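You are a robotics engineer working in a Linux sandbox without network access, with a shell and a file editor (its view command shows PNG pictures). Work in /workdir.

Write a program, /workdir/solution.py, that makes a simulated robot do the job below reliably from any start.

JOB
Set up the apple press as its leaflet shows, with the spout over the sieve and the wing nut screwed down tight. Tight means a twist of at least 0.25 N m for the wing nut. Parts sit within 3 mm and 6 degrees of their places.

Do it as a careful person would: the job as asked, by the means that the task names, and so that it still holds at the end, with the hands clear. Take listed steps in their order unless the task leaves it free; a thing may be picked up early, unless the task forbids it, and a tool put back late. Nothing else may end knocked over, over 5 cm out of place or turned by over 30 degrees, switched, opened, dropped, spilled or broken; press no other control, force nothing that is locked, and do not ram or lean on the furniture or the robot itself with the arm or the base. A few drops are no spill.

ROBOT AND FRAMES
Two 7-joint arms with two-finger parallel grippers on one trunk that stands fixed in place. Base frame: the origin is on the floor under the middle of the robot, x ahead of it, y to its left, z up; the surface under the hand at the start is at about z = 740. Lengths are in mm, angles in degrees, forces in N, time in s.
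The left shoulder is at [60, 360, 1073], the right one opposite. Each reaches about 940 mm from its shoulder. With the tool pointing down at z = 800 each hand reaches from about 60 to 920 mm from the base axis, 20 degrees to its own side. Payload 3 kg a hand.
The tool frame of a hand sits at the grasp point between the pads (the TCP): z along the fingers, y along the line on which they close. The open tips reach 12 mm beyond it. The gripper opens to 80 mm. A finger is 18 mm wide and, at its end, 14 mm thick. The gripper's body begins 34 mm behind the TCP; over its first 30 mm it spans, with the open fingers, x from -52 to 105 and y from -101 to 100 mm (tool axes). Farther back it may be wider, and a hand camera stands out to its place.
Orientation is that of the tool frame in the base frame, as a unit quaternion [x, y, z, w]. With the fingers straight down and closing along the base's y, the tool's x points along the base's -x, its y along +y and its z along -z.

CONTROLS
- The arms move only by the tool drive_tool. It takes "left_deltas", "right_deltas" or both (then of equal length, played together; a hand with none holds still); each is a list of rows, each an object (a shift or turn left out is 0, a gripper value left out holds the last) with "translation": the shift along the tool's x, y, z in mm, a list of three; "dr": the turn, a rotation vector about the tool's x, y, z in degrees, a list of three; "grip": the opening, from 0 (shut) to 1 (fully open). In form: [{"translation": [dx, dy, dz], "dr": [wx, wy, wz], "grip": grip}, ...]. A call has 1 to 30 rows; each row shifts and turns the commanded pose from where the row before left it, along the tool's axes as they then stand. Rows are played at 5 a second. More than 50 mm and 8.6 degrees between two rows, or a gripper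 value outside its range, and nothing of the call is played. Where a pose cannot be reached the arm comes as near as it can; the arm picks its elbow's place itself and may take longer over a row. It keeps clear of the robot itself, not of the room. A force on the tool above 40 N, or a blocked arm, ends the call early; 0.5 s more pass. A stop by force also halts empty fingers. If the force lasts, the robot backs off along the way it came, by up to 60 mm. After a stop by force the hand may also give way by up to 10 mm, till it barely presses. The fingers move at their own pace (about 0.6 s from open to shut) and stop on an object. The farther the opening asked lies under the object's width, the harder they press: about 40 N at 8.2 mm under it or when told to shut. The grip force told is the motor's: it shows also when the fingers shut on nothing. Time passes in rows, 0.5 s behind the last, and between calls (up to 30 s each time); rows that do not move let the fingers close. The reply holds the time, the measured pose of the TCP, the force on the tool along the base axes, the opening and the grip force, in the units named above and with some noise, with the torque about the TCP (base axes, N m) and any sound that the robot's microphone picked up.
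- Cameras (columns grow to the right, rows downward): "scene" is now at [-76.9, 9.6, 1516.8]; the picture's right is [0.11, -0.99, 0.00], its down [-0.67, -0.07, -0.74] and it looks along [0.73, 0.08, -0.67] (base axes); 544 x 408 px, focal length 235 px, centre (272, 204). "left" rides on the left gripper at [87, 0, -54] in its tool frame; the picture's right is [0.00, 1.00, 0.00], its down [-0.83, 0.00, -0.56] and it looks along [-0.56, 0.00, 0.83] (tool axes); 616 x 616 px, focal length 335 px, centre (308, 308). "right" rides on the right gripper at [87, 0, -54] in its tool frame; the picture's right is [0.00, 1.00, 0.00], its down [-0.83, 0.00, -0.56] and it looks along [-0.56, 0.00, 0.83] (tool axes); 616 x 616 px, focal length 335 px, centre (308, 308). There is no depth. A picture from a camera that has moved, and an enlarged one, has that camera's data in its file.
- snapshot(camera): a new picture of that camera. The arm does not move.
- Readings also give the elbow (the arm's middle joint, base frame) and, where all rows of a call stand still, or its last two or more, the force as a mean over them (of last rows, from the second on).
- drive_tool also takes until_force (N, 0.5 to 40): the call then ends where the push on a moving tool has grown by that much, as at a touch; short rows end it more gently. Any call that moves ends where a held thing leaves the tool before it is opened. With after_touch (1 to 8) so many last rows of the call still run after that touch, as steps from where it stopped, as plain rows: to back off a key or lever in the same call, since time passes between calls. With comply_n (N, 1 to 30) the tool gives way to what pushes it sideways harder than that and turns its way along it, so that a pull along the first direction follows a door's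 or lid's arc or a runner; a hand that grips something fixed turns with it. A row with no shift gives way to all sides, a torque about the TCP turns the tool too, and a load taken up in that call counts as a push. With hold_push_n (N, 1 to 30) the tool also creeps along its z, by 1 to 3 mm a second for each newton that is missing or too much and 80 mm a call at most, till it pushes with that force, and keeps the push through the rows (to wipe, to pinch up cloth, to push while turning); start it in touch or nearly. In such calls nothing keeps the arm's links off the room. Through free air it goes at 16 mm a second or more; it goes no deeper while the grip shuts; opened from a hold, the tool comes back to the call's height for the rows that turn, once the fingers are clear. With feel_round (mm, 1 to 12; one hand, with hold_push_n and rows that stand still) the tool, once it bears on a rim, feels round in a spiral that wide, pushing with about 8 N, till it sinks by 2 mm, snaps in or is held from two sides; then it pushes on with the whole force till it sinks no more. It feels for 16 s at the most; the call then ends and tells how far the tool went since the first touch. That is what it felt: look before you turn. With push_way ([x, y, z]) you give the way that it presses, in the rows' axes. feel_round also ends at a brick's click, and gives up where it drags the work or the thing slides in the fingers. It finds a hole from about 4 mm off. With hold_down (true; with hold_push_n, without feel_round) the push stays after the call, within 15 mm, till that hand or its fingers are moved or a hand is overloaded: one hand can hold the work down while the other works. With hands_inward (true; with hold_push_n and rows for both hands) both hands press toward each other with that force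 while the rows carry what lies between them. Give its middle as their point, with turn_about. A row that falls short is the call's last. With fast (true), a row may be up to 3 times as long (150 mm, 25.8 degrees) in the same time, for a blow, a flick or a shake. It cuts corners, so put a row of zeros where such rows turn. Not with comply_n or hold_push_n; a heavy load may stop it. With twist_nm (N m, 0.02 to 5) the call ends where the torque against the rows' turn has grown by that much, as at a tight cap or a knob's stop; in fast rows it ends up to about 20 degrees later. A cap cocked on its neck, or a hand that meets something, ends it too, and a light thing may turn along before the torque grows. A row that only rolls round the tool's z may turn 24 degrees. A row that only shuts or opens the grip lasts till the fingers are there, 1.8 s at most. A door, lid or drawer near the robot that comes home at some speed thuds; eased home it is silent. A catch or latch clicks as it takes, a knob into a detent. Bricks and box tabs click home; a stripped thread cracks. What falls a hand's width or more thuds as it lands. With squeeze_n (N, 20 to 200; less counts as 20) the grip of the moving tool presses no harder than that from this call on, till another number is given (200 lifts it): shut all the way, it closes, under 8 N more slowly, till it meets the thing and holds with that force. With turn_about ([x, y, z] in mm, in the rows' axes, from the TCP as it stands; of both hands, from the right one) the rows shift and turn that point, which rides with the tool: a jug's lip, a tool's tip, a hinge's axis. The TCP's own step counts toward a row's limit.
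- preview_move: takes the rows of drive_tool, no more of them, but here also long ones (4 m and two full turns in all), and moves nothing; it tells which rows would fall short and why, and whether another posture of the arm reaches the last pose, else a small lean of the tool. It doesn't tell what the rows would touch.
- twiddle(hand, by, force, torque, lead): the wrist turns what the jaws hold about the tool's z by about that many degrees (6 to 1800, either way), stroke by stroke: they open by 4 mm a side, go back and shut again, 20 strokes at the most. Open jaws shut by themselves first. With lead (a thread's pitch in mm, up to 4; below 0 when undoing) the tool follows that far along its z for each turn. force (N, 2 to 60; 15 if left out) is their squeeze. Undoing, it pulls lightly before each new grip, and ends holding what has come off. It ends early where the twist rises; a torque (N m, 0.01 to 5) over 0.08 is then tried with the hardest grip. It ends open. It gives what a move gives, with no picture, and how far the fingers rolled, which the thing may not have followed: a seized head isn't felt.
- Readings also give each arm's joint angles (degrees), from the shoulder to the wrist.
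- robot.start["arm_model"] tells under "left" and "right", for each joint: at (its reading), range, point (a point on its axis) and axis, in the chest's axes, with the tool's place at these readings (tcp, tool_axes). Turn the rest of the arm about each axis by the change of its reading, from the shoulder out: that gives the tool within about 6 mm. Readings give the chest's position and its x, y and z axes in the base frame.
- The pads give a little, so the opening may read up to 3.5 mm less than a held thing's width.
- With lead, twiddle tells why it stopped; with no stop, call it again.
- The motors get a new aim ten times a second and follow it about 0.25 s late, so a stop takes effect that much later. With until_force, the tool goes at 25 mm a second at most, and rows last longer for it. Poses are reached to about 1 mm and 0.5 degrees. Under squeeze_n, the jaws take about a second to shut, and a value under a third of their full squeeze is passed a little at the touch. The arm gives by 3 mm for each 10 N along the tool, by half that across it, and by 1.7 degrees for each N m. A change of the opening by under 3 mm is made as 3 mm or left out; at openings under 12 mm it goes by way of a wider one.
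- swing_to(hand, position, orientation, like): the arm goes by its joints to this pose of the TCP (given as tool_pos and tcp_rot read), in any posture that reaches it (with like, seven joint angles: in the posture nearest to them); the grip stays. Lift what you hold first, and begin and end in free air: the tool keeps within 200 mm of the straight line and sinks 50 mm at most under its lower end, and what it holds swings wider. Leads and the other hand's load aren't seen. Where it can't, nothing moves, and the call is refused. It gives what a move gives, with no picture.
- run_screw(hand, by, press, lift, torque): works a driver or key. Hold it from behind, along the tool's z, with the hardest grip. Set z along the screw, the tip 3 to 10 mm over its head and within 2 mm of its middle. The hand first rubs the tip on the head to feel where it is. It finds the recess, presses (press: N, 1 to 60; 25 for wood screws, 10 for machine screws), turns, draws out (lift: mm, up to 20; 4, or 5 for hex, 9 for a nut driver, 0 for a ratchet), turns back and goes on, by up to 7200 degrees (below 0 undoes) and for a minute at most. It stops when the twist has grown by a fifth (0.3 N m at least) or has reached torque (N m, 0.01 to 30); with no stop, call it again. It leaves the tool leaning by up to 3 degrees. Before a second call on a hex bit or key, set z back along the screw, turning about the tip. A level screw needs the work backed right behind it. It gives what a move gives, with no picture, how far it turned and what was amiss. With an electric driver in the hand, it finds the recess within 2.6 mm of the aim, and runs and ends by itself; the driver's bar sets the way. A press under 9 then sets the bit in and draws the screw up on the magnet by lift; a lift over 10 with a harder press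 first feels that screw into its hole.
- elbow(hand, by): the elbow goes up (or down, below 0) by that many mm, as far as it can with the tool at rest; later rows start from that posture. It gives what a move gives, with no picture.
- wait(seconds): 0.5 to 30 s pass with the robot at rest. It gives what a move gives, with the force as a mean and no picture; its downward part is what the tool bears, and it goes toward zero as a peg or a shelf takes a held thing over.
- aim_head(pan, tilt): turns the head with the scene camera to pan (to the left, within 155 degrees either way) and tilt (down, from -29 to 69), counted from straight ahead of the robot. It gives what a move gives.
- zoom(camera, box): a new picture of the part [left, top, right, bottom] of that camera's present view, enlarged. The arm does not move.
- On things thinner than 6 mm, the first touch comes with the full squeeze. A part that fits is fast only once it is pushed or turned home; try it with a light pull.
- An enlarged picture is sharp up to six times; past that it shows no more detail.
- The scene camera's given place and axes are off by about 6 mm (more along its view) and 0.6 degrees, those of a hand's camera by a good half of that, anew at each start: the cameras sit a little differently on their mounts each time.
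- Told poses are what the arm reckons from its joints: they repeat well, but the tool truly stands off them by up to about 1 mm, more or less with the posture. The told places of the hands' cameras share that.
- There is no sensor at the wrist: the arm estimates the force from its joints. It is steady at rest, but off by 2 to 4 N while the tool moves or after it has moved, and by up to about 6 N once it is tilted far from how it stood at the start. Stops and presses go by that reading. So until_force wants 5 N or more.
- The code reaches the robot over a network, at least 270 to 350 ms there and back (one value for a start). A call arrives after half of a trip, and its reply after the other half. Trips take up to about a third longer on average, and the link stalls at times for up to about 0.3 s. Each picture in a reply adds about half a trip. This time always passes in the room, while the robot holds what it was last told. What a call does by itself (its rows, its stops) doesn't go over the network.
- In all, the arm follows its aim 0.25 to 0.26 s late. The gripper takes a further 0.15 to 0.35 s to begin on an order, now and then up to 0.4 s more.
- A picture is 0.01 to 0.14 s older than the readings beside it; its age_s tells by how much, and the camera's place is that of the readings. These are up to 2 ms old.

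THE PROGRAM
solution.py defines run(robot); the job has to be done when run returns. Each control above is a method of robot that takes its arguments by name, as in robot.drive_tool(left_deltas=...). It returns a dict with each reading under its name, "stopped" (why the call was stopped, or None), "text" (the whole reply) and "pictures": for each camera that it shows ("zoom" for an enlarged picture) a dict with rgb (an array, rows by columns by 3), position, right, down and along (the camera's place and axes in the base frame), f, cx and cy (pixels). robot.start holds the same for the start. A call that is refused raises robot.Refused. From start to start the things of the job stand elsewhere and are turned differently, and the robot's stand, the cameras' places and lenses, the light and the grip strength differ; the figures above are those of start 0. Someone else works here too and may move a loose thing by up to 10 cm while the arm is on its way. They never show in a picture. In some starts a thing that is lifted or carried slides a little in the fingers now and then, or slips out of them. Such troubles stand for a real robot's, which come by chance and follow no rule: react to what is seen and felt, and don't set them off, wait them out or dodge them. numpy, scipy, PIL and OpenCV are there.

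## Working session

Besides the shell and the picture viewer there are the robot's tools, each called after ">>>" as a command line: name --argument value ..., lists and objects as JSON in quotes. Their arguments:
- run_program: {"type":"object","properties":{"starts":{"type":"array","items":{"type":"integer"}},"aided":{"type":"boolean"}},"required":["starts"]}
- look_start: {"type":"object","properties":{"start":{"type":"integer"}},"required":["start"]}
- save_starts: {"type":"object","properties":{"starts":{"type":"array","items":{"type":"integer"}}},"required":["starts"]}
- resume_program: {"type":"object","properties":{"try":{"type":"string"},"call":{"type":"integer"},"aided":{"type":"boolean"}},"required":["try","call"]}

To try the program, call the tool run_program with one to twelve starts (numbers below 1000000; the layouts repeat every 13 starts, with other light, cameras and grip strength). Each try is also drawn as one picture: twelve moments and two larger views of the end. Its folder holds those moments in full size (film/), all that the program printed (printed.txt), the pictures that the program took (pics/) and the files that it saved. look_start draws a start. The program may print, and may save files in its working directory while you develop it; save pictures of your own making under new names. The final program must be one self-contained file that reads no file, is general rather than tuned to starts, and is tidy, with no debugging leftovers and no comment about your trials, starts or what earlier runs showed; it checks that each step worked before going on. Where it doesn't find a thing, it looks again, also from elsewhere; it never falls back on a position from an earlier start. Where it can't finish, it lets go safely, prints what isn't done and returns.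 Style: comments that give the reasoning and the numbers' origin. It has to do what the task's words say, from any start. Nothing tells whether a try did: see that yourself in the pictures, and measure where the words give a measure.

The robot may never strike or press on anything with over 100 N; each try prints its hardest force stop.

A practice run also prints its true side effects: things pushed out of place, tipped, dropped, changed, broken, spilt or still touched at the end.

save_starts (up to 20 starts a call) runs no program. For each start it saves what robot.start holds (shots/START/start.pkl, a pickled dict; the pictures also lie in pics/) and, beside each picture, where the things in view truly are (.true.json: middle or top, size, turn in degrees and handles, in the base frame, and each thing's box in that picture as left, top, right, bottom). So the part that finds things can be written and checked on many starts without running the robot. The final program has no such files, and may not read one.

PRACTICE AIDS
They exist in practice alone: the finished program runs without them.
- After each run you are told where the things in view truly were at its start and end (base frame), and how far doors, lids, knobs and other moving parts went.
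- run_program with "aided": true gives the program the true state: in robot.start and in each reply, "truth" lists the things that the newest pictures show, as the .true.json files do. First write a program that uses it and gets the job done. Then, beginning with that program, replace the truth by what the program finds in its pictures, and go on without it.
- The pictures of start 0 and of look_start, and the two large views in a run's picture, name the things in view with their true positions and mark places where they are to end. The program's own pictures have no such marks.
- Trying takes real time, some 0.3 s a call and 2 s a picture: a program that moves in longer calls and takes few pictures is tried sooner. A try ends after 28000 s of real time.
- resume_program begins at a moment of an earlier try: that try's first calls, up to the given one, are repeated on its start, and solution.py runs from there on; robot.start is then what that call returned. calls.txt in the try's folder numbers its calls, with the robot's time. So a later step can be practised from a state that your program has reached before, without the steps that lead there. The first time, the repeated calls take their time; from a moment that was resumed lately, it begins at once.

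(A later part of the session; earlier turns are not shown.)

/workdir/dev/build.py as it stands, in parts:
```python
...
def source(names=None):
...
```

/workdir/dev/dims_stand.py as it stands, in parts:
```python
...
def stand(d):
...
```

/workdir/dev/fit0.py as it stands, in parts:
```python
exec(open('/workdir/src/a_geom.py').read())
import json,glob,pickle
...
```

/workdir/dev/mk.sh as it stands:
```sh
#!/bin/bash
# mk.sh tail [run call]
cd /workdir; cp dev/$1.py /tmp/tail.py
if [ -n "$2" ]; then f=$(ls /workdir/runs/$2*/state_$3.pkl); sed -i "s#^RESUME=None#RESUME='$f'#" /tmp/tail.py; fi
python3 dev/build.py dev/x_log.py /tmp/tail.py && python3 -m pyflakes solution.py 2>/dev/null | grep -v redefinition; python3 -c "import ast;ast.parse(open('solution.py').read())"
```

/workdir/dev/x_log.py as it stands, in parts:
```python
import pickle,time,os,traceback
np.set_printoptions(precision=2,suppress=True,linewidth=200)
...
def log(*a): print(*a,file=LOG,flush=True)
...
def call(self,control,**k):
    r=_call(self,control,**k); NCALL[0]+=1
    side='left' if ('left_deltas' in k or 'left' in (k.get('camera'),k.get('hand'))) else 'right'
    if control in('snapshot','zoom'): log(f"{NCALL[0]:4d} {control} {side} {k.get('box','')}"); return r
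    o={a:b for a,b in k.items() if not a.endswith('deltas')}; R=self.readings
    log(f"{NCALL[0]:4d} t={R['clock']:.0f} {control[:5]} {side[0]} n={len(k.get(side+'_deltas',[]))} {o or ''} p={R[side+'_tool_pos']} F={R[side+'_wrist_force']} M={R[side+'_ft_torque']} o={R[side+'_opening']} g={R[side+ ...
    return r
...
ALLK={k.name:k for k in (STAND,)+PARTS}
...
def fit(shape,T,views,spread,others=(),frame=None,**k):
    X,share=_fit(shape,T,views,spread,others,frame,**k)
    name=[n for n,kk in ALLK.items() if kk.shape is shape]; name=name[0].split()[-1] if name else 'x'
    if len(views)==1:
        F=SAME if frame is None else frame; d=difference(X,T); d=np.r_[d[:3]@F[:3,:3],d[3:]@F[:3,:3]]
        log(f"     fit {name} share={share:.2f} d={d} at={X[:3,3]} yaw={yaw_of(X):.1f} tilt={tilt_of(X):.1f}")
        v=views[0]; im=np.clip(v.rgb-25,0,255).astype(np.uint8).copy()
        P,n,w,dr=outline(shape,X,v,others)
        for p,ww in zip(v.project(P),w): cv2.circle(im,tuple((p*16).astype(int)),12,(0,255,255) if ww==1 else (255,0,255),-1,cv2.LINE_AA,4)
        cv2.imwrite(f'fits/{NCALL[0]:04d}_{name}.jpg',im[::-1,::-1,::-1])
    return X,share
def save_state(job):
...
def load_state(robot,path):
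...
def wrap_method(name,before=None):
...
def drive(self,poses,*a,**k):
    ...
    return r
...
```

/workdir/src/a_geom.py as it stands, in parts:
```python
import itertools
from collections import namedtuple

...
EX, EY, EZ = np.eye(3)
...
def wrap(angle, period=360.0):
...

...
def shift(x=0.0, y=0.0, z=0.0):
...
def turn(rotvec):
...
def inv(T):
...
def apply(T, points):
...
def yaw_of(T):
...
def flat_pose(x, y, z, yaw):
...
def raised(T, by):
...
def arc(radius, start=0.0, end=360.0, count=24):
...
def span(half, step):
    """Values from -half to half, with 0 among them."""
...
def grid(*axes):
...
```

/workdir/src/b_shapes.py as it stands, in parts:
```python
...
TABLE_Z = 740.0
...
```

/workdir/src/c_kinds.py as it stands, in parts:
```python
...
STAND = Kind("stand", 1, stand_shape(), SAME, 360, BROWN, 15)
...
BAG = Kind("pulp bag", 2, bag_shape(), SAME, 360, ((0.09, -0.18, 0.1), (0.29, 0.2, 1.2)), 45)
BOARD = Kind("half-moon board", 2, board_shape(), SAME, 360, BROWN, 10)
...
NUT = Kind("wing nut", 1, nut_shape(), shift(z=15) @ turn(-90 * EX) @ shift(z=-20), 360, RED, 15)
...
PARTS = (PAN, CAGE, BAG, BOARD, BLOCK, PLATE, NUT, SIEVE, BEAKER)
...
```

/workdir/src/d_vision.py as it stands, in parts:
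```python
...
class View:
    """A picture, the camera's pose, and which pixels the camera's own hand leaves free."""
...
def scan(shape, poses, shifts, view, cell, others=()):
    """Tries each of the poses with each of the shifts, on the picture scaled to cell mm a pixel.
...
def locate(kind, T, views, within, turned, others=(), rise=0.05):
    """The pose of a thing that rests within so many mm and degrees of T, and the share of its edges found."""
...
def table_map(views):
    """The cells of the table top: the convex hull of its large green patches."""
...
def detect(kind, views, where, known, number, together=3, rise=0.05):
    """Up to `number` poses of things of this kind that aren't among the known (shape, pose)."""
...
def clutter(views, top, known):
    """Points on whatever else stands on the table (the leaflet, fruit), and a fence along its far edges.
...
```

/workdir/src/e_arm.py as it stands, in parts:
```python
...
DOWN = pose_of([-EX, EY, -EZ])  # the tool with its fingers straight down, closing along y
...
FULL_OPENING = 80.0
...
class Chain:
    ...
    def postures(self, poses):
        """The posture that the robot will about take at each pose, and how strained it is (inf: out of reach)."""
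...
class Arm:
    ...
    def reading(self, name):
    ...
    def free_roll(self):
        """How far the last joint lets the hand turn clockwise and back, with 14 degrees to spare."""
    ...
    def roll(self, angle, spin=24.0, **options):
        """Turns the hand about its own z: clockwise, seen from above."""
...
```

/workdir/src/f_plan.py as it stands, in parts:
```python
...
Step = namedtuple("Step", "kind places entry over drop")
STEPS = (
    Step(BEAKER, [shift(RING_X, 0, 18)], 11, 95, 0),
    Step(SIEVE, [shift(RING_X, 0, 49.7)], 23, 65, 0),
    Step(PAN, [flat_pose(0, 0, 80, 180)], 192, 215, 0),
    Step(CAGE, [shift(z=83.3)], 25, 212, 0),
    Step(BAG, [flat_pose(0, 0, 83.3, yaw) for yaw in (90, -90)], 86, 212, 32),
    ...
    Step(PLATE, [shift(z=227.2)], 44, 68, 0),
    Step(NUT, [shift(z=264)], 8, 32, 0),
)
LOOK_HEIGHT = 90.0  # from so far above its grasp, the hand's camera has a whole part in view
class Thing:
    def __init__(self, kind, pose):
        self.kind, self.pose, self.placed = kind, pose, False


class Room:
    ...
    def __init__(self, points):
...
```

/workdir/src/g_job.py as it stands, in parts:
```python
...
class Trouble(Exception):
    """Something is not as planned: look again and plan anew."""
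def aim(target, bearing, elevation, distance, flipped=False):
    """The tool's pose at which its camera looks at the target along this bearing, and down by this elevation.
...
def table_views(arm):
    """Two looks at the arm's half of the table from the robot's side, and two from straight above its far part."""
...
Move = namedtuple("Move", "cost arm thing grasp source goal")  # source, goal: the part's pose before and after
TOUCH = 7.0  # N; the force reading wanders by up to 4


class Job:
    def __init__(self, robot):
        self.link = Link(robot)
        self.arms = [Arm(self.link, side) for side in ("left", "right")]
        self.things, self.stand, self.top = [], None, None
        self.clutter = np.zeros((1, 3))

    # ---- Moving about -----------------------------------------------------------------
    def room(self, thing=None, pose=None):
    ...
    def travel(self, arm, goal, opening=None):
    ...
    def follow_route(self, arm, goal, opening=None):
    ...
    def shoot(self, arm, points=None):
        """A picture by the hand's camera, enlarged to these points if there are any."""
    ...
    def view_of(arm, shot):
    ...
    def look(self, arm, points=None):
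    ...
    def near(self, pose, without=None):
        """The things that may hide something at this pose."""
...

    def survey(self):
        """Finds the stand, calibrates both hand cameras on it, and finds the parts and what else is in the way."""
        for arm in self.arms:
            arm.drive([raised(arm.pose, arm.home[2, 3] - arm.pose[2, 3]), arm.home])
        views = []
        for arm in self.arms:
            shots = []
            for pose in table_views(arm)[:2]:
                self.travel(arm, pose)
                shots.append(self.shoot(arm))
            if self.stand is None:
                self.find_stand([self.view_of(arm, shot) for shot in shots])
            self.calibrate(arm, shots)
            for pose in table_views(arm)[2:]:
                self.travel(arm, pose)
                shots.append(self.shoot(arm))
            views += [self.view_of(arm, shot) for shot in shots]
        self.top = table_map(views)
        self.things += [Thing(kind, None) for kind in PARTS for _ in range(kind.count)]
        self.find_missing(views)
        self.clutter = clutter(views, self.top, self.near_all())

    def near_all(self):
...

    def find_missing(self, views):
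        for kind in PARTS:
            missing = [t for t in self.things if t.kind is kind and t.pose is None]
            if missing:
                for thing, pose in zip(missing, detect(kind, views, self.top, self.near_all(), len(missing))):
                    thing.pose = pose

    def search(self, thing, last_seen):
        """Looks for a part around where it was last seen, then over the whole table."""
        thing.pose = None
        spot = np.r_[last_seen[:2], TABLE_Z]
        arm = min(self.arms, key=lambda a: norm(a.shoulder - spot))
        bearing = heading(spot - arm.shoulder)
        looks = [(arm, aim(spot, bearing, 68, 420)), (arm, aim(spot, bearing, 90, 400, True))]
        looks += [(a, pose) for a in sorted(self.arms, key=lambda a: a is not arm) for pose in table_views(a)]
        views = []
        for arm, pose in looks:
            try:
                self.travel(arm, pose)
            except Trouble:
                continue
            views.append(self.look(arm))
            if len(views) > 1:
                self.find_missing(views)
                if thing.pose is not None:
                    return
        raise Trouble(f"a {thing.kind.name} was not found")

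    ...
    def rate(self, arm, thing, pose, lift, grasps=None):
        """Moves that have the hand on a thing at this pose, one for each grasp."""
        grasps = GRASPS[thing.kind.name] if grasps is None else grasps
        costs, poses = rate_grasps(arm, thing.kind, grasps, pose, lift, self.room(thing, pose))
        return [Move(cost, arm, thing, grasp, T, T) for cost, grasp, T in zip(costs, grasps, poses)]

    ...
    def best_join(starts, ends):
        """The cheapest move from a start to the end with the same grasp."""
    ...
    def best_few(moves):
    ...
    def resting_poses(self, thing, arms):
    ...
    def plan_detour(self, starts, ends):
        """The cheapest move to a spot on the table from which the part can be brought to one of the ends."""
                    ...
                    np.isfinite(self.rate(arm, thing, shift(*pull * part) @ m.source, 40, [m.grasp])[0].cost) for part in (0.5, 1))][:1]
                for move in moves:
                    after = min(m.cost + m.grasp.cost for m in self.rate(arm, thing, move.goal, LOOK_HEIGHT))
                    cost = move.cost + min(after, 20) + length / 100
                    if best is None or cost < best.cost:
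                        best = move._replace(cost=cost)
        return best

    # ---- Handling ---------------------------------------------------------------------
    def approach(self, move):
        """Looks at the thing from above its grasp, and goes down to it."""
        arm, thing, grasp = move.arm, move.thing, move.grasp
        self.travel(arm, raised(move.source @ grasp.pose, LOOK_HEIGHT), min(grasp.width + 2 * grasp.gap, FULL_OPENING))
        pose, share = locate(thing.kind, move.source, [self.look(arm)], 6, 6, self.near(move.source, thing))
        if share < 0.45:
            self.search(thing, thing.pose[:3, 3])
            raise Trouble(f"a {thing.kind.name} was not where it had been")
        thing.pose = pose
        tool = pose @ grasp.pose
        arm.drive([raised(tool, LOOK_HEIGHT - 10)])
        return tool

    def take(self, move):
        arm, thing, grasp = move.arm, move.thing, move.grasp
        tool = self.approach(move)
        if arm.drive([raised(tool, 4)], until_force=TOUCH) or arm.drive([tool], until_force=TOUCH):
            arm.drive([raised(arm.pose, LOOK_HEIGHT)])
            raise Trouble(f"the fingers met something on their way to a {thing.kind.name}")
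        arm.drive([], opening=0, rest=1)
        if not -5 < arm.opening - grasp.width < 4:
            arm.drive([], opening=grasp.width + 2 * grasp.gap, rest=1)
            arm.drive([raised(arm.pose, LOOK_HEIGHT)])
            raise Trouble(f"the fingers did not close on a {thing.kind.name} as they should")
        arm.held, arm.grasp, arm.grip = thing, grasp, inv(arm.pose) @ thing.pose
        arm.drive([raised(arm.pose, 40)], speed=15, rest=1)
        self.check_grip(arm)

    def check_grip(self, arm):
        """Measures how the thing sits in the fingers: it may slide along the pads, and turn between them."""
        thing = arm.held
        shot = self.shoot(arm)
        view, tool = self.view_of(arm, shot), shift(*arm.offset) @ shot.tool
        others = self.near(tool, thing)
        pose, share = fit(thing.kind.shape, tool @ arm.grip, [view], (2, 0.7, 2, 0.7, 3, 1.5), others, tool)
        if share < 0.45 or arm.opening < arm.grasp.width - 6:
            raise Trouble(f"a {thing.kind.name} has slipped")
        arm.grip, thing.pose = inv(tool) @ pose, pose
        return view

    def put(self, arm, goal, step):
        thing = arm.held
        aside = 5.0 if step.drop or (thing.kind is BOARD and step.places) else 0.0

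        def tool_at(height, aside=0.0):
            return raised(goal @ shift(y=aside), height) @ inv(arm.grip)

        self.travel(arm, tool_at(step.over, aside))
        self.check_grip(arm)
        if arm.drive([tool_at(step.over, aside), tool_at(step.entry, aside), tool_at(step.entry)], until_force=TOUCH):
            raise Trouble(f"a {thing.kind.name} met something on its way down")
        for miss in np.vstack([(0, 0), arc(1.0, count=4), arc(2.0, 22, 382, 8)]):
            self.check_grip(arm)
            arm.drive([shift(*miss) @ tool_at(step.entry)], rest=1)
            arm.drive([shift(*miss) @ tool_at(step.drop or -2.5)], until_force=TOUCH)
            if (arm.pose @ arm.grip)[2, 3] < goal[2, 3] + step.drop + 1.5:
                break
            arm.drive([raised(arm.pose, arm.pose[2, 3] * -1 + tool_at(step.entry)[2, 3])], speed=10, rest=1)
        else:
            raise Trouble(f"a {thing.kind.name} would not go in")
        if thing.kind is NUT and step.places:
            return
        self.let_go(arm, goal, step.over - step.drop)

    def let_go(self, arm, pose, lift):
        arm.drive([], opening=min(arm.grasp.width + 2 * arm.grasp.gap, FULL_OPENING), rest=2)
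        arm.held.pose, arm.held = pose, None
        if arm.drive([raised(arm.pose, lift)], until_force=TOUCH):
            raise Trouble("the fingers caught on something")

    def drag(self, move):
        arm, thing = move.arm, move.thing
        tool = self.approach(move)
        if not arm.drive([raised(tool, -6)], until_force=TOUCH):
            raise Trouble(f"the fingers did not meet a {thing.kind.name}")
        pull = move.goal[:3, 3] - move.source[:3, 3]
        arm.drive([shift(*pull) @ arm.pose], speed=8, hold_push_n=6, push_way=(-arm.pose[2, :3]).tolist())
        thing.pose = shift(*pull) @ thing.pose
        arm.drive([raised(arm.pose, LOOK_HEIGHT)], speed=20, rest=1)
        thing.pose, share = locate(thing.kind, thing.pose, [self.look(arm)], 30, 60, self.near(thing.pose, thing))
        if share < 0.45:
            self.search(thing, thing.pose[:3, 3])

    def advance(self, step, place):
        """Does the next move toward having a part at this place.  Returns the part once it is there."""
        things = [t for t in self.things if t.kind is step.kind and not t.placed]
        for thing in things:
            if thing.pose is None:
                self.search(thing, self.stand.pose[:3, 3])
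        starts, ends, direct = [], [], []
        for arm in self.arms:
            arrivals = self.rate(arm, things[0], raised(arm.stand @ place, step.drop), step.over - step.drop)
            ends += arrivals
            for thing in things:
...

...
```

View /tmp/m.png

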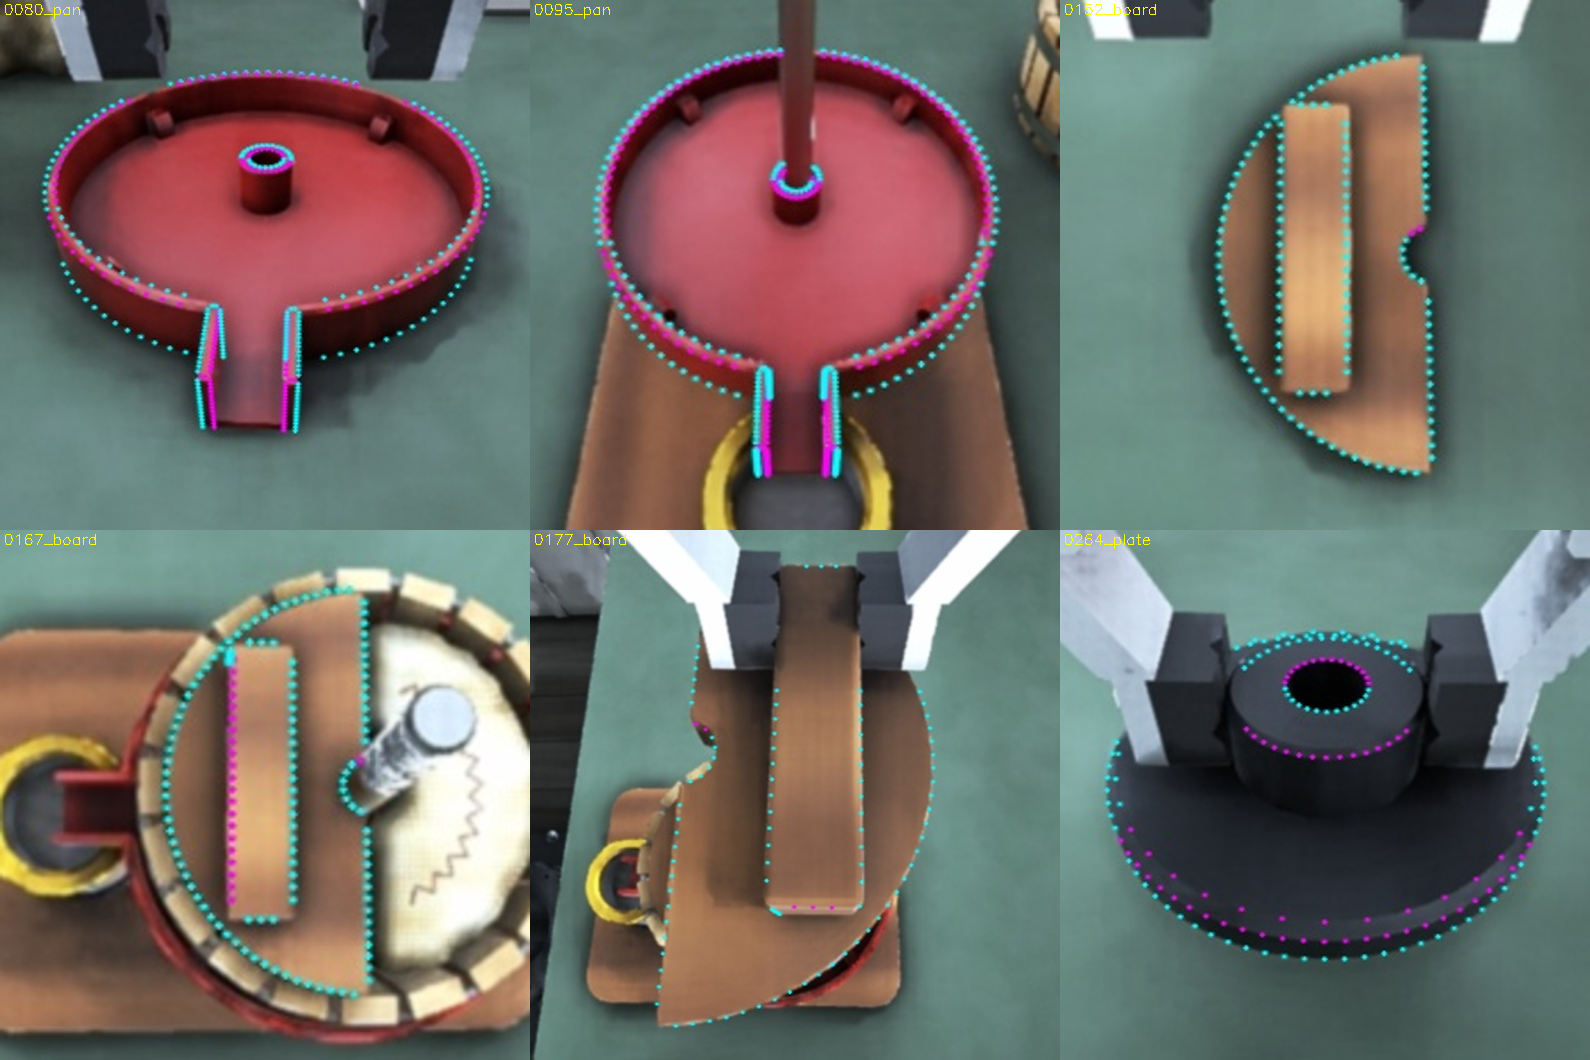

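```bash
cd /workdir && python3 - <<'EOF'
p='src/f_plan.py'; s=open(p).read()
s=s.replace("Step(NUT, [shift(z=264)], 8, 32, 0)","Step(NUT, [shift(z=257)], 15, 39, 0)")
open(p,'w').write(s)

p='src/g_job.py'; s=open(p).read()
a=s.index('    def survey(self)'); b=s.index('    def find_missing')
s=s[:a]+'''    def known(self):
        return [(t.kind.shape, t.pose) for t in self.things if t.pose is not None]

    def survey(self):
        """Finds the stand, calibrates both hand cameras on it, and finds the parts and what else is in the way."""
        for arm in self.arms:
            arm.drive([raised(arm.pose, arm.home[2, 3] - arm.pose[2, 3]), arm.home])
        shots = []
        for aside in (0, -70):
            for arm in self.arms:
                for pose in table_views(arm):
                    self.travel(arm, shift(aside, aside * arm.sign) @ pose)
                    shots.append((arm, self.shoot(arm)))
            views = [self.view_of(*shot) for shot in shots]
            found = detect(STAND, views, table_map(views), [], 1, together=1, rise=5)
            if found:
                break
        else:
            raise Trouble("the stand was not found")
        self.stand = Thing(STAND, flat_pose(*found[0][:2, 3], TABLE_Z, yaw_of(found[0])), placed=True)
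        self.things = [self.stand] + [Thing(kind, None) for kind in PARTS for _ in range(kind.count)]
        for arm in self.arms[::-1]:
            self.calibrate(arm, [shot for taker, shot in shots if taker is arm])
        views = [self.view_of(*shot) for shot in shots]
        self.top = table_map(views)
        self.find_missing(views)
        for thing in self.things:
            if thing.pose is None:
                self.search(thing, self.stand.pose)
        self.clutter = clutter(views, self.top, self.known())

    def calibrate(self, arm, wide_shots):
        """Looks at the stand from four sides.  A camera that is off its told place would see it move."""
        middle = apply(self.stand.pose, (-30, 0, 60))
        shots, offsets = list(wide_shots), []
        for bearing, elevation, distance in ((40, 70, 360), (-20, 56, 380), (-90, 60, 380), (-140, 80, 360)):
            self.travel(arm, aim(middle, arm.sign * bearing, elevation, distance))
            self.link.call("wait", seconds=0.5)
            shots.append(self.shoot(arm, apply(self.stand.pose, STAND.shape.skin)))
            offsets.append(arm.pose[:3, 3] - shots[-1].tool[:3, 3])
        arm.offset = np.mean(offsets, 0)
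        arm.mount, arm.stand, share = calibrate([(self.view_of(arm, shot), shift(*arm.offset) @ shot.tool)
                                                 for shot in shots], self.stand.pose)
        if share < 0.5:
            raise Trouble(f"the {arm.side} camera could not be calibrated")
        self.stand.pose = arm.stand

'''+s[b:]
s=s.replace("self.near_all()","self.known()").replace("spot = np.r_[last_seen[:2], TABLE_Z]","spot = np.r_[last_seen[:2, 3], TABLE_Z]")
s=s.replace("        self.clutter = np.zeros((1, 3))\n","        self.clutter = np.zeros((1, 3))\n        self.mishaps = Counter()  # by arm and grasp\n")
s=s.replace("        return [Move(cost, arm, thing, grasp, T, T) for cost, grasp, T in zip(costs, grasps, poses)]","        return [Move(cost + 0.4 * self.mishaps[arm, id(grasp)] ** 2, arm, thing, grasp, T, T)\n                for cost, grasp, T in zip(costs, grasps, poses)]")
a=s.index('    # ---- Handling')
s=s[:a]+'''    # ---- Handling ---------------------------------------------------------------------
    def approach(self, move, height):
        """Looks at the thing from above its grasp, and goes down to this height over the grasp, which it returns."""
        arm, thing, grasp = move.arm, move.thing, move.grasp
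        self.travel(arm, raised(move.source @ grasp.pose, LOOK_HEIGHT), opening_for(grasp))
        pose, share = locate(thing.kind, move.source, [self.look(arm)], 6, 6, self.near(move.source, thing))
        if share < 0.45:
            self.search(thing, thing.pose)
            raise Trouble(f"a {thing.kind.name} was not where it had been")
        thing.pose, tool = pose, pose @ grasp.pose
        if arm.drive([raised(tool, LOOK_HEIGHT - 20), raised(tool, height)], until_force=TOUCH):
            raise Trouble(f"the fingers met something on their way to a {thing.kind.name}")
        return tool

    def take(self, move):
        arm, thing, grasp = move.arm, move.thing, move.grasp
        arm.drive([self.approach(move, 4)], until_force=TOUCH)
        arm.drive([], opening=0, rest=1)
        arm.held, arm.grasp, arm.grip = thing, grasp, inv(arm.pose) @ thing.pose
        if arm.opening > grasp.width + 4 or not self.measure_grip(arm):
            self.let_go(arm, thing.pose, LOOK_HEIGHT * EZ)
            raise Trouble(f"the fingers did not close on a {thing.kind.name} as they should")
        arm.drive([raised(arm.pose, 40)], speed=15)

    def measure_grip(self, arm):
        """Finds how the thing sits in the fingers: it may slide along the pads, and turn between them."""
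        if arm.opening < arm.grasp.width - 6:
            return False
        shape, shot = arm.held.kind.shape, self.shoot(arm)
        view, tool = self.view_of(arm, shot), shift(*arm.offset) @ shot.tool
        others = self.near(tool, arm.held)
        turned = [tool @ turn(angle * EY) @ arm.grip for angle in span(21, 3)]
        slid = scan(shape, turned, grid(span(12, 1.5), [0], span(12, 1.5)) @ tool[:3, :3].T, view, 1.0, others)
        stayed, slid = (fit(shape, T, [view], (2, 0.7, 2, 0.7, 3, 1.5), others, tool) for T in (tool @ arm.grip, slid))
        pose, share = slid if slid[1] > stayed[1] + 0.03 else stayed
        if share > 0.45:
            arm.grip, arm.held.pose = inv(tool) @ pose, pose
        return share > 0.45

    def put(self, arm, goal, step):
        """Brings the held thing to the goal, down to where the hand can let it go."""
        name = arm.held.kind.name
        aside = 5.0 if step.places and step.kind in (BAG, BOARD) else 0.0  # their notches pass the spindle with more air

        def tool_at(height, aside=0.0):
            return raised(goal @ shift(y=aside), height) @ inv(arm.grip)

        def check_grip():
            if not self.measure_grip(arm):
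                raise Trouble(f"a {name} has slipped")

        self.travel(arm, tool_at(step.over, aside))
        check_grip()
        if arm.drive([tool_at(step.over, aside), tool_at(step.entry, aside), tool_at(step.entry)], until_force=TOUCH):
            raise Trouble(f"a {name} met something on its way down")
        for miss in np.vstack([(0, 0), arc(1.0, count=4), arc(2.0, 22, 382, 8)]):
            check_grip()
            arm.drive([shift(*miss) @ tool_at(step.entry)], rest=1)
            arm.drive([shift(*miss) @ tool_at(step.drop or -2.5)], until_force=TOUCH)
            height = (arm.pose @ arm.grip - goal)[2, 3]
            if height < step.drop + 1.5:
                return
            arm.drive([raised(arm.pose, step.entry - height)], speed=10, rest=1)
        raise Trouble(f"a {name} would not go in")

    def let_go(self, arm, pose, away):
        arm.drive([], opening=opening_for(arm.grasp), rest=2)
        arm.held.pose, arm.held = pose, None
        if arm.drive([shift(*away) @ arm.pose], until_force=TOUCH):
            raise Trouble("the fingers caught on something")

    def lay_down(self, arm, pose):
        self.put(arm, pose, Step(arm.held.kind, [], 10, 50, 0))
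        self.let_go(arm, pose, 50 * EZ)

    def drag(self, move):
        arm, thing = move.arm, move.thing
        if not arm.drive([raised(self.approach(move, 4), -6)], until_force=TOUCH):
            raise Trouble(f"the fingers did not meet a {thing.kind.name}")
        pull = move.goal[:3, 3] - move.source[:3, 3]
        arm.drive([shift(*pull) @ arm.pose], speed=8, hold_push_n=6, push_way=(-arm.pose[2, :3]).tolist())
        thing.pose = shift(*pull) @ thing.pose
        arm.drive([raised(arm.pose, LOOK_HEIGHT)], speed=20, rest=1)
        thing.pose, share = locate(thing.kind, thing.pose, [self.look(arm)], 30, 60, self.near(thing.pose, thing))
        if share < 0.45:
            self.search(thing, thing.pose)

    def recover(self):
        """Empties the hands after a trouble."""
        for arm in self.arms:
            thing = arm.held
            if thing and arm.opening < max(arm.grasp.width - 6, 0.8):
                arm.held = None
                self.search(thing, arm.pose)
            elif thing:
                moves = [self.rate(arm, thing, pose, 50, [arm.grasp])[0] for pose in self.resting_poses(thing, [arm])]
                if not self.best_few(moves):
                    raise Trouble(f"there is no room to put a {thing.kind.name} down")
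                self.lay_down(arm, self.best_few(moves)[0].goal)

    # ---- The steps --------------------------------------------------------------------
    def advance(self, step, place):
        """Does the next move toward having a part at this place.  Tells whether it is there now."""
        things = [t for t in self.things if t.kind is step.kind and not t.placed]
        for thing in things:
            if thing.pose is None:
                self.search(thing, self.stand.pose)
        starts, ends, direct = [], [], []
        for arm in self.arms:
            arrivals = self.rate(arm, things[0], raised(arm.stand @ place, step.drop), step.over - step.drop)
            ends += arrivals
            for thing in things:
                departures = self.rate(arm, thing, thing.pose, LOOK_HEIGHT)
                starts += departures
                direct.append(self.best_join(departures, arrivals))
        move = min(direct, key=lambda m: m.cost)
        detour = self.plan_detour(starts, ends) if move.cost > 4 else None
        if detour and detour.cost + 1 < move.cost:
            self.move = detour
            self.take(detour)
            self.lay_down(detour.arm, detour.goal)
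            return False
        if np.isinf(move.cost):
            drags = [drag for drag in map(self.plan_drag, things) if drag]
            if not drags:
                raise Trouble(f"no hand can take a {step.kind.name}")
            self.move = min(drags, key=lambda m: m.cost)
            self.drag(self.move)
            return False
        self.move = move
        arm, thing, goal = move.arm, move.thing, raised(move.goal, -step.drop)
        self.take(move)
        self.put(arm, goal, step)
        # The nut is held from the side, with one finger under its wing: the hand leaves backward.
        self.let_go(arm, goal, -50 * arm.pose[:3, 2] if step.kind is NUT else (step.over - step.drop) * EZ)
        self.check_placed(arm, thing)
        return True

    def check_placed(self, arm, thing):
        pose, share = fit(thing.kind.shape, thing.pose, [self.look(arm)], (2, 2, 1, 1, 1, 3), self.near(thing.pose, thing))
        thing.placed = True

    def screw(self):
        """Runs the nut down with the half-open fingers as a spanner on its wings.  Tells whether it is tight."""
        nut = next(t for t in self.things if t.kind is NUT)
        seat = self.stand.pose[2, 3] + NUT_SEAT

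        def tool_at(arm, yaw, height):
            return flat_pose(*arm.stand[:2, 3], nut.pose[2, 3] + height, yaw) @ DOWN

        options = [(arm.chain.postures(tool_at(arm, yaw, 62)[None])[1][0], arm, yaw)
                   for arm in self.arms for yaw in yaw_of(nut.pose) + np.array([0, 180])]
        _, arm, yaw = min(options, key=lambda option: option[0])
        self.travel(arm, tool_at(arm, yaw, 62), 42)
        for _ in range(20):  # 10 mm at a pitch of 1.75 make twelve half turns
            if arm.free_roll[1] > 180:
                arm.roll(-180)
            expected = tool_at(arm, yaw_of(arm.pose @ DOWN), 0) @ DOWN
            nut.pose, share = locate(NUT, expected, [self.look(arm)], 0, 90, self.near(expected, nut), rise=1.5)
            if share < 0.45:
                raise Trouble("the nut is not on the spindle")
            yaw = yaw_of(expected) + wrap(yaw_of(nut.pose) - yaw_of(expected), 180)
            if abs(yaw - yaw_of(expected)) > 15:
                arm.drive([tool_at(arm, yaw, 62)])
            if arm.drive([tool_at(arm, yaw_of(arm.pose @ DOWN), 26)], until_force=TOUCH):
                raise Trouble("the fingers met the nut's wings")
            near_seat = nut.pose[2, 3] < seat + 2
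            tight = arm.roll(arm.free_roll[0], 8 if near_seat else 24, twist_nm=0.42) and self.feels_tight(arm)
            arm.roll(-45)  # back to the middle between the wings
            arm.drive([raised(arm.pose, 36)])
            if tight:
                if nut.pose[2, 3] > seat + 4:
                    raise Trouble("the nut binds above its seat")
                return True
        return False

    @staticmethod
    def feels_tight(arm):
        """Turns on by small steps until the twist is plain at rest.  Its reading wanders by 0.2 N m."""
        for _ in range(8):
            arm.roll(2, rest=1)
            if arm.reading("ft_torque")[2] > 0.55:
                return True
        return False

    def persist(self, action, *arguments):
        """Repeats an action until it tells that it is done."""
        for _ in range(12):
            try:
                self.recover()
                if action(*arguments):
                    return
            except Trouble as trouble:
                print(f"Trying again: {trouble}.")
                if self.move:
                    self.mishaps[self.move.arm, id(self.move.grasp)] += 1
        raise Trouble("twelve tries were not enough")

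    def withdraw(self):
        for action in (self.recover, *(lambda arm=arm: self.follow_route(arm, arm.home) for arm in self.arms)):
            try:
                action()
            except Trouble as trouble:
                print(f"While withdrawing: {trouble}.")


def run(robot):
    job = Job(robot)
    tasks = [(f"placing a {step.kind.name}", job.advance, step, place) for step in STEPS for place in step.places]
    tasks.append(("tightening the nut", job.screw))
    try:
        job.survey()
        while tasks:
            job.persist(*tasks[0][1:])
            tasks.pop(0)
        print("The press is set up and the nut is tight.")
    except Trouble as trouble:
        print(f"Giving up: {trouble}. Not done: {', '.join(task[0] for task in tasks)}.")
    job.withdraw()
'''
s=s.replace("self.things, self.stand, self.top = [], None, None","self.things, self.stand, self.top, self.move = [], None, None, None")
s=s.replace('''class Job:''','''def opening_for(grasp):
    return min(grasp.width + 2 * grasp.gap, FULL_OPENING)


class Job:''').replace("TOUCH = 7.0","NUT_SEAT = 247.2  # the plate's top above the table\nTOUCH = 7.0")
open(p,'w').write(s)
p='src/f_plan.py'; s=open(p).read()
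s=s.replace('''    def __init__(self, kind, pose):
        self.kind, self.pose, self.placed = kind, pose, False''','''    def __init__(self, kind, pose, placed=False):
        self.kind, self.pose, self.placed = kind, pose, placed''')
open(p,'w').write(s)
p='src/a_geom.py'; s=open(p).read()
s=s.replace("from collections import namedtuple","from collections import Counter, namedtuple")
open(p,'w').write(s)

p='dev/x_log.py'; s=open(p).read()
s=s.replace("        cv2.imwrite(f'fits/{NCALL[0]:04d}_{name}.jpg',im[::-1,::-1,::-1])","""        tag=f'fits/{NCALL[0]:04d}_{name}'; tag+='b' if os.path.exists(tag+'.jpg') else ''
        if NCALL[0]>43:
            cv2.imwrite(tag+'.jpg',im[::-1,::-1,::-1])
            pickle.dump(dict(pose=v.pose,f=v.f,centre=v.centre,free=np.packbits(v.free),X=X,T=T,frame=frame,share=share,others=[([n for n,kk in ALLK.items() if kk.shape is sh][0],P) for sh,P in others],pic=getattr(v,'pic',None)),open(tag+'.pkl','wb'))""")
s+='''
NPIC={}
_vi=View.__init__
def vi(self,picture,*a,**k):
    _vi(self,picture,*a,**k); self.pic=picture.get('_n')
View.__init__=vi
wrap_method('screw',lambda s: (save_state(s),log('== screw')))
wrap_method('recover'); wrap_method('let_go'); wrap_method('lay_down',lambda s,*a: log('== lay_down'))
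'''
s=s.replace("    if control in('snapshot','zoom'): log(","    for p in r.get('pictures',{}).values(): p['_n']=NCALL[0]\n    if control in('snapshot','zoom'): log(")
s=s.replace("{a:r[a] for a in r if 'sound' in a and r[a]} or '')","['sound '+l for l in r['text'].split('\\n') if re.search('sound|thud|heard|click|crack',l)] or '')").replace("import pickle,","import re,pickle,")
open(p,'w').write(s)
EOF
cat > dev/x_run.py <<'EOF'
RESUME=None
_run=run
def run(robot):
    try:
        if RESUME:
            job=load_state(robot,RESUME); done=sum(t.placed for t in job.things)-1
            for step in STEPS:
                for place in step.places:
                    done-=1
                    if done<0: job.persist(job.advance,step,place)
            job.persist(job.screw); job.withdraw()
        else: _run(robot)
    except Exception:
        log(traceback.format_exc()); print(traceback.format_exc()[-300:])
    log('== end cpu',round(time.process_time()))
EOF
dev/mk.sh x_run
```

```text
(no output)
```

>>> run_program --starts '[0,1,3,5]' --aided true

```text
start 0: the program ran to its end; ended at 723 s after 281 calls; force stops 0; side effects: none; picture: runs/021_start0/film.png
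truly, at the start (base frame, mm): press stand middle [657.0, 27.0, 873.0], turned -89.0 degrees; juice beaker middle [592.0, 168.0, 765.0], turned -175.0 degrees; juice sieve middle [576.0, 280.0, 753.0], turned -87.0 degrees; drip pan middle [747.0, 256.0, 751.0], turned 79.0 degrees; slatted cage middle [761.0, -158.0, 780.0], turned -16.0 degrees; apple pulp bag middle [638.0, 513.0, 776.0], turned -144.0 degrees; half-moon board middle [703.0, -326.0, 756.0], turned -89.0 degrees; apple pulp bag middle [833.0, 457.0, 776.0], turned -78.0 degrees; half-moon board middle [902.0, -286.0, 756.0], turned 115.0 degrees; pressing block middle [506.0, -28.0, 750.0], turned 89.0 degrees; pressing block middle [853.0, -28.0, 750.0], turned -32.0 degrees; pressing block middle [581.0, -236.0, 750.0], turned -11.0 degrees; pressing block middle [921.0, -165.0, 750.0], turned 107.0 degrees; pressure plate middle [615.0, -357.0, 750.0], turned 101.0 degrees; wing nut middle [520.0, 455.0, 755.0], turned 87.0 degrees
truly, at the end (base frame, mm): press stand middle [657.0, 27.0, 873.0], turned -89.0 degrees; juice beaker middle [584.0, 26.0, 783.0], turned 141.0 degrees; juice sieve middle [584.0, 26.0, 803.0], turned -70.0 degrees; drip pan middle [675.0, 27.0, 831.0], turned -88.0 degrees; slatted cage middle [688.0, 27.0, 863.0], turned -161.0 degrees; apple pulp bag middle [660.0, 26.0, 859.0], turned 91.0 degrees; half-moon board middle [660.0, 27.0, 911.0], turned 90.0 degrees; half-moon board middle [715.0, 28.0, 911.0], turned -89.0 degrees; pressing block middle [688.0, 4.0, 937.0], turned 1.0 degrees; pressing block middle [853.0, -28.0, 750.0], turned -32.0 degrees; pressing block middle [688.0, 50.0, 937.0], turned -179.0 degrees; pressing block middle [710.0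, 28.0, 957.0], turned 91.0 degrees; pressure plate middle [615.0, -357.0, 750.0], turned 101.0 degrees; wing nut middle [520.0, 455.0, 755.0], turned 87.0 degrees
Trying again: the fingers did not meet a block.
Trying again: no hand can take a block.
Trying again: no hand can take a block.
Trying again: no hand can take a block.
Trying again: no hand can take a block.
Trying again: no hand can take a block.
Trying again: no hand can take a block.
Trying again: no hand can take a block.
Trying again: no hand can take a block.
Trying again: no hand can take a block.
Trying again: no hand can take a block.
Trying again: no hand can take a block.
Trying again: no hand can take a block.
Giving up: twelve tries were not enough. Not done: placing a block, placing a pressure plate, placing a wing nut, tightening the nut.

start 1: the program ran to its end; ended at 783 s after 295 calls; force stops 0; side effects: none; picture: runs/021_start1/film.png
truly, at the start (base frame, mm): press stand middle [580.0, 90.0, 873.0], turned -96.0 degrees; juice beaker middle [794.0, 202.0, 765.0], turned -84.0 degrees; juice sieve middle [496.0, 487.0, 753.0], turned 29.0 degrees; drip pan middle [645.0, 324.0, 751.0], turned -91.0 degrees; slatted cage middle [839.0, -210.0, 780.0], turned -39.0 degrees; apple pulp bag middle [623.0, 565.0, 776.0], turned -42.0 degrees; half-moon board middle [593.0, -390.0, 756.0], turned -63.0 degrees; apple pulp bag middle [803.0, 570.0, 776.0], turned -120.0 degrees; half-moon board middle [797.0, 91.0, 756.0], turned -14.0 degrees; pressing block middle [494.0, -323.0, 750.0], turned -95.0 degrees; pressing block middle [534.0, -109.0, 750.0], turned -27.0 degrees; pressing block middle [604.0, -188.0, 750.0], turned 92.0 degrees; pressing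 block middle [689.0, -96.0, 750.0], turned 50.0 degrees; pressure plate middle [485.0, -204.0, 750.0], turned 6.0 degrees; wing nut middle [475.0, 273.0, 755.0], turned -128.0 degrees; press leaflet middle [1000.0, 121.0, 873.0], turned -88.0 degrees
truly, at the end (base frame, mm): press stand middle [580.0, 90.0, 873.0], turned -96.0 degrees; juice sieve middle [496.0, 487.0, 753.0], turned 29.0 degrees; drip pan middle [645.0, 324.0, 751.0], turned -91.0 degrees; slatted cage middle [839.0, -210.0, 780.0], turned -39.0 degrees; apple pulp bag middle [623.0, 565.0, 776.0], turned -42.0 degrees; half-moon board middle [593.0, -390.0, 756.0], turned -63.0 degrees; apple pulp bag middle [803.0, 570.0, 776.0], turned -120.0 degrees; half-moon board middle [797.0, 91.0, 756.0], turned -14.0 degrees; pressing block middle [494.0, -323.0, 750.0], turned -95.0 degrees; pressing block middle [534.0, -109.0, 750.0], turned -27.0 degrees; pressing block middle [604.0, -188.0, 750.0], turned 92.0 degrees; pressing block middle [689.0, -96.0, 750.0], turned 50.0 degrees; pressure plate middle [485.0, -204.0, 750.0], turned 6.0 degrees
Trying again: the left hand was stopped on its way: stopped in row 21 (left hand): the held thing left the tool; the commanded pose is now the measured one.
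Trying again: a beaker was not found.
Trying again: a beaker was not found.
Trying again: a beaker was not found.
Trying again: a beaker was not found.
Trying again: a beaker was not found.
Trying again: a beaker was not found.
Trying again: a beaker was not found.
Trying again: a beaker was not found.
Trying again: a beaker was not found.
Trying again: a beaker was not found.
Trying again: a beaker was not found.
Giving up: twelve tries were not enough. Not done: placing a beaker, placing a sieve, placing a drip pan, placing a cage, placing a pulp bag, placing a pulp bag, placing a half-moon board, placing a half-moon board, placing a block, placing a block, placing a block, placing a block, placing a pressure plate, placing a wing nut, tightening the nut.

start 3: the program ran to its end; ended at 325 s after 127 calls; force stops 0; side effects: none; picture: runs/021_start3/film.png
truly, at the start (base frame, mm): press stand middle [625.0, 120.0, 873.0], turned 90.0 degrees; juice beaker middle [536.0, 307.0, 765.0], turned 79.0 degrees; juice sieve middle [540.0, 445.0, 753.0], turned -80.0 degrees; drip pan middle [698.0, 354.0, 751.0], turned -97.0 degrees; slatted cage middle [783.0, -52.0, 780.0], turned -93.0 degrees; apple pulp bag middle [736.0, 544.0, 776.0], turned -94.0 degrees; half-moon board middle [659.0, -282.0, 756.0], turned 3.0 degrees; apple pulp bag middle [923.0, 422.0, 776.0], turned -98.0 degrees; half-moon board middle [836.0, 156.0, 756.0], turned 29.0 degrees; pressing block middle [684.0, -194.0, 750.0], turned 54.0 degrees; pressing block middle [674.0, -86.0, 750.0], turned -113.0 degrees; pressing block middle [853.0, -183.0, 750.0], turned -44.0 degrees; pressing block middle [758.0, -363.0, 750.0], turned 8.0 degrees; pressure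 plate middle [577.0, -182.0, 750.0], turned -132.0 degrees; wing nut middle [646.0, 560.0, 755.0], turned 150.0 degrees
truly, at the end (base frame, mm): press stand middle [625.0, 120.0, 873.0], turned 90.0 degrees; juice beaker middle [697.0, 120.0, 783.0], turned 109.0 degrees; juice sieve middle [697.0, 120.0, 803.0], turned -64.0 degrees; drip pan middle [607.0, 119.0, 831.0], turned 90.0 degrees; slatted cage middle [595.0, 119.0, 863.0], turned -36.0 degrees; apple pulp bag middle [625.0, 119.0, 859.0], turned -90.0 degrees; half-moon board middle [659.0, -282.0, 756.0], turned 3.0 degrees; apple pulp bag middle [923.0, 422.0, 776.0], turned -98.0 degrees; half-moon board middle [836.0, 156.0, 756.0], turned 29.0 degrees; pressing block middle [684.0, -194.0, 750.0], turned 54.0 degrees; pressing block middle [674.0, -86.0, 750.0], turned -113.0 degrees; pressing block middle [853.0, -183.0, 750.0], turned -44.0 degrees; pressing block middle [758.0, -363.0, 750.0], turned 8.0 degrees; pressure plate middle [577.0, -182.0, 750.0], turned -132.0 degrees; wing nut middle [646.0, 560.0, 755.0], turned 150.0 degrees
Trying again: no hand can take a pulp bag.
Trying again: no hand can take a pulp bag.
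Trying again: no hand can take a pulp bag.
Trying again: no hand can take a pulp bag.
Trying again: no hand can take a pulp bag.
Trying again: no hand can take a pulp bag.
Trying again: no hand can take a pulp bag.
Trying again: no hand can take a pulp bag.
Trying again: no hand can take a pulp bag.
Trying again: no hand can take a pulp bag.
Trying again: no hand can take a pulp bag.
Trying again: no hand can take a pulp bag.
Giving up: twelve tries were not enough. Not done: placing a pulp bag, placing a half-moon board, placing a half-moon board, placing a block, placing a block, placing a block, placing a block, placing a pressure plate, placing a wing nut, tightening the nut.

start 5: the program ran to its end; ended at 981 s after 432 calls; force stops 0; side effects: none; picture: runs/021_start5/film.png
truly, at the start (base frame, mm): press stand middle [648.0, 49.0, 873.0], turned -105.0 degrees; juice beaker middle [560.0, 249.0, 765.0], turned -120.0 degrees; juice sieve middle [596.0, 529.0, 753.0], turned -169.0 degrees; drip pan middle [752.0, 266.0, 751.0], turned -90.0 degrees; slatted cage middle [879.0, -17.0, 780.0], turned 169.0 degrees; apple pulp bag middle [575.0, 361.0, 776.0], turned -117.0 degrees; half-moon board middle [903.0, -246.0, 756.0], turned -54.0 degrees; apple pulp bag middle [738.0, 452.0, 776.0], turned -29.0 degrees; half-moon board middle [751.0, -228.0, 756.0], turned 83.0 degrees; pressing block middle [652.0, -145.0, 750.0], turned -23.0 degrees; pressing block middle [624.0, -292.0, 750.0], turned 16.0 degrees; pressing block middle [543.0, -160.0, 750.0], turned 20.0 degrees; pressing block middle [833.0, -386.0, 750.0], turned -114.0 degrees; pressure plate middle [611.0, -405.0, 750.0], turned -39.0 degrees; wing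 nut middle [880.0, 436.0, 755.0], turned 64.0 degrees
truly, at the end (base frame, mm): press stand middle [648.0, 49.0, 873.0], turned -105.0 degrees; juice sieve middle [578.0, 69.0, 803.0], turned 161.0 degrees; drip pan middle [665.0, 44.0, 831.0], turned -105.0 degrees; slatted cage middle [677.0, 41.0, 863.0], turned -177.0 degrees; apple pulp bag middle [650.0, 48.0, 859.0], turned 75.0 degrees; half-moon board middle [704.0, 35.0, 911.0], turned -105.0 degrees; half-moon board middle [651.0, 48.0, 911.0], turned 76.0 degrees; pressing block middle [655.0, 47.0, 957.0], turned -104.0 degrees; pressing block middle [683.0, 64.0, 937.0], turned 166.0 degrees; pressing block middle [671.0, 19.0, 937.0], turned 165.0 degrees; pressing block middle [700.0, 35.0, 957.0], turned -105.0 degrees; pressure plate middle [677.0, 40.0, 977.0], turned -8.0 degrees; wing nut middle [677.0, 41.0, 1007.0], turned -88.0 degrees
Trying again: the right hand was stopped on its way: stopped in row 7 (right hand): the held thing left the tool; the commanded pose is now the measured one.
The press is set up and the nut is tight.
```

```bash
cd /workdir; python3 dev/lg.py 021_start1 43 75 2 | grep -v err | cut -c1-190 | head -24; python3 dev/lg.py 021_start5 0 999 0 | grep -B3 -A8 TROUBLE | cut -c1-170; grep -h sound runs/021*/log.txt | sed 's/.*\[.sound/sound/' | cut -c1-200 | head
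```

```text
# 021_start1
 43 t=92 wait r n=0 {'seconds': 0.5} p=[452.0,-400.4,1109.5] F=[1.9,2.2,-1.9] o=80.2
calib [ 0.51 -3.08 -4.56 -0.04 0.13 -0.11] [609.75 86.7 740.14] -6.1451896796647025 0.8672532879174945
 44 fit bag share=0.67 d=[-0.35 -0.51 0. 0. -0. -0.51] at=[605.5 544.84 740. ] yaw=-41.6 tilt=0.0
 44 fit bag share=0.06 d=[ 0.23 1.28 0. -0. 0. -0.77] at=[423.91 678.25 740. ] yaw=-66.2 tilt=0.0
 44 fit sieve share=0.30 d=[-0.97 -0.43 -0. -0. -0. 0. ] at=[1046.13 696.37 740. ] yaw=0.0 tilt=0.0
 44 fit sieve share=0.26 d=[-0.03 0.2 0. 0. 0. -0. ] at=[1034.77 705.5 740. ] yaw=-0.0 tilt=0.0
 44 fit sieve share=0.29 d=[ 0.18 -0.57 -0. 0. -0. -0. ] at=[1045.78 705.73 740. ] yaw=-0.0 tilt=0.0
 44 fit sieve share=0.37 d=[-0.61 0.83 -0. -0. -0. 0. ] at=[1051.39 683.33 740. ] yaw=0.0 tilt=0.0
44 == take beaker left g1 cost=0.2 from [793.9 202. 740.02] yaw 120 to [507.54 97.71 758.14] yaw 129 cpu=15
 45 t=109 l n=18 p=[792.5,203.5,876.0] F=[1.0,0.0,-1.2] o=66.1
 46 fit beaker share=0.87 d=[ 0.32 -0.09 -0. -0. -0. -0. ] at=[794.22 201.92 740.02] yaw=120.0 tilt=0.0
 47 t=113 l n=3 u p=[794.1,202.0,790.2] F=[0.5,-0.1,0.4] o=66.1
 48 t=114 l n=1 u p=[793.9,203.3,786.9] F=[0.0,0.6,0.4] o=66.1
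 49 t=116 l n=1 p=[794.1,202.7,786.7] F=[0.0,0.1,0.6] o=54.3
 50 fit beaker share=0.80 d=[-0.82 0.48 0.7 -0.17 -0.58 0.18] at=[794.92 201.15 739.64] yaw=119.8 tilt=0.5
 50 fit beaker share=0.80 d=[-0.82 0.48 0.7 -0.17 -0.58 0.18] at=[794.92 201.15 739.64] yaw=119.8 tilt=0.5
 51 t=118 l n=3 p=[793.9,203.3,827.1] F=[2.1,0.5,-0.6] o=54.3
51 == put [507.54 97.71 758.14] 128.9
 52 t=124 l n=23 p=[506.8,99.0,967.8] F=[1.3,0.6,-0.4] o=0.0 STOP21 the held thing left t 
52 TROUBLE put the left hand was stopped on its way: stopped in row 21 (left hand): the held thing left the tool; the commanded pose is now the measured one
52 == search beaker
 53 t=126 l n=8 p=[433.5,141.2,1059.1] F=[1.2,-1.0,1.8] o=0.0
 55 t=133 l n=26 p=[472.1,120.4,1046.3] F=[-0.1,1.1,-1.5] o=0.0
216 == put [671.17 18.43 927.16] -15.2
225 == take block right g29 cost=0.5 from [ 832.7 -385.55 739.96] yaw -114 to [699.39 34.6 947.16] yaw -105 cpu=40
232 == put [699.39 34.6 947.16] -105.2
233 TROUBLE put the right hand was stopped on its way: stopped in row 7 (right hand): the held thing left the tool; the commanded pose is now the measured one
233 == search block
 237 fit block share=0.42 d=[-0.16 -1.26 -0. -0. 0. 1.16] at=[1091.74 -83.76 740. ] yaw=93.0 tilt=0.0
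 237 fit block share=0.45 d=[ 0.41 -0.16 -0. 0. 0. -0.88] at=[1124.81 -128.36 740. ] yaw=9.9 tilt=0.0
 237 fit block share=0.31 d=[ 0.13 0.29 0. -0. -0. -0.85] at=[1116.13 -79.81 740. ] yaw=77.1 tilt=0.0
237 == take block right g22 cost=0.5 from [ 793.68 -247.94 740.01] yaw -113 to [699.39 34.6 947.16] yaw -105 cpu=42
244 == put [699.39 34.6 947.16] -105.2
253 == take block right g22 cost=0.8 from [ 652.34 -145.06 739.94] yaw -23 to [655. 46.65 947.16] yaw -105 cpu=45
260 == put [655. 46.65 947.16] -105.2
sound heard: thud']
sound heard: thud']
```

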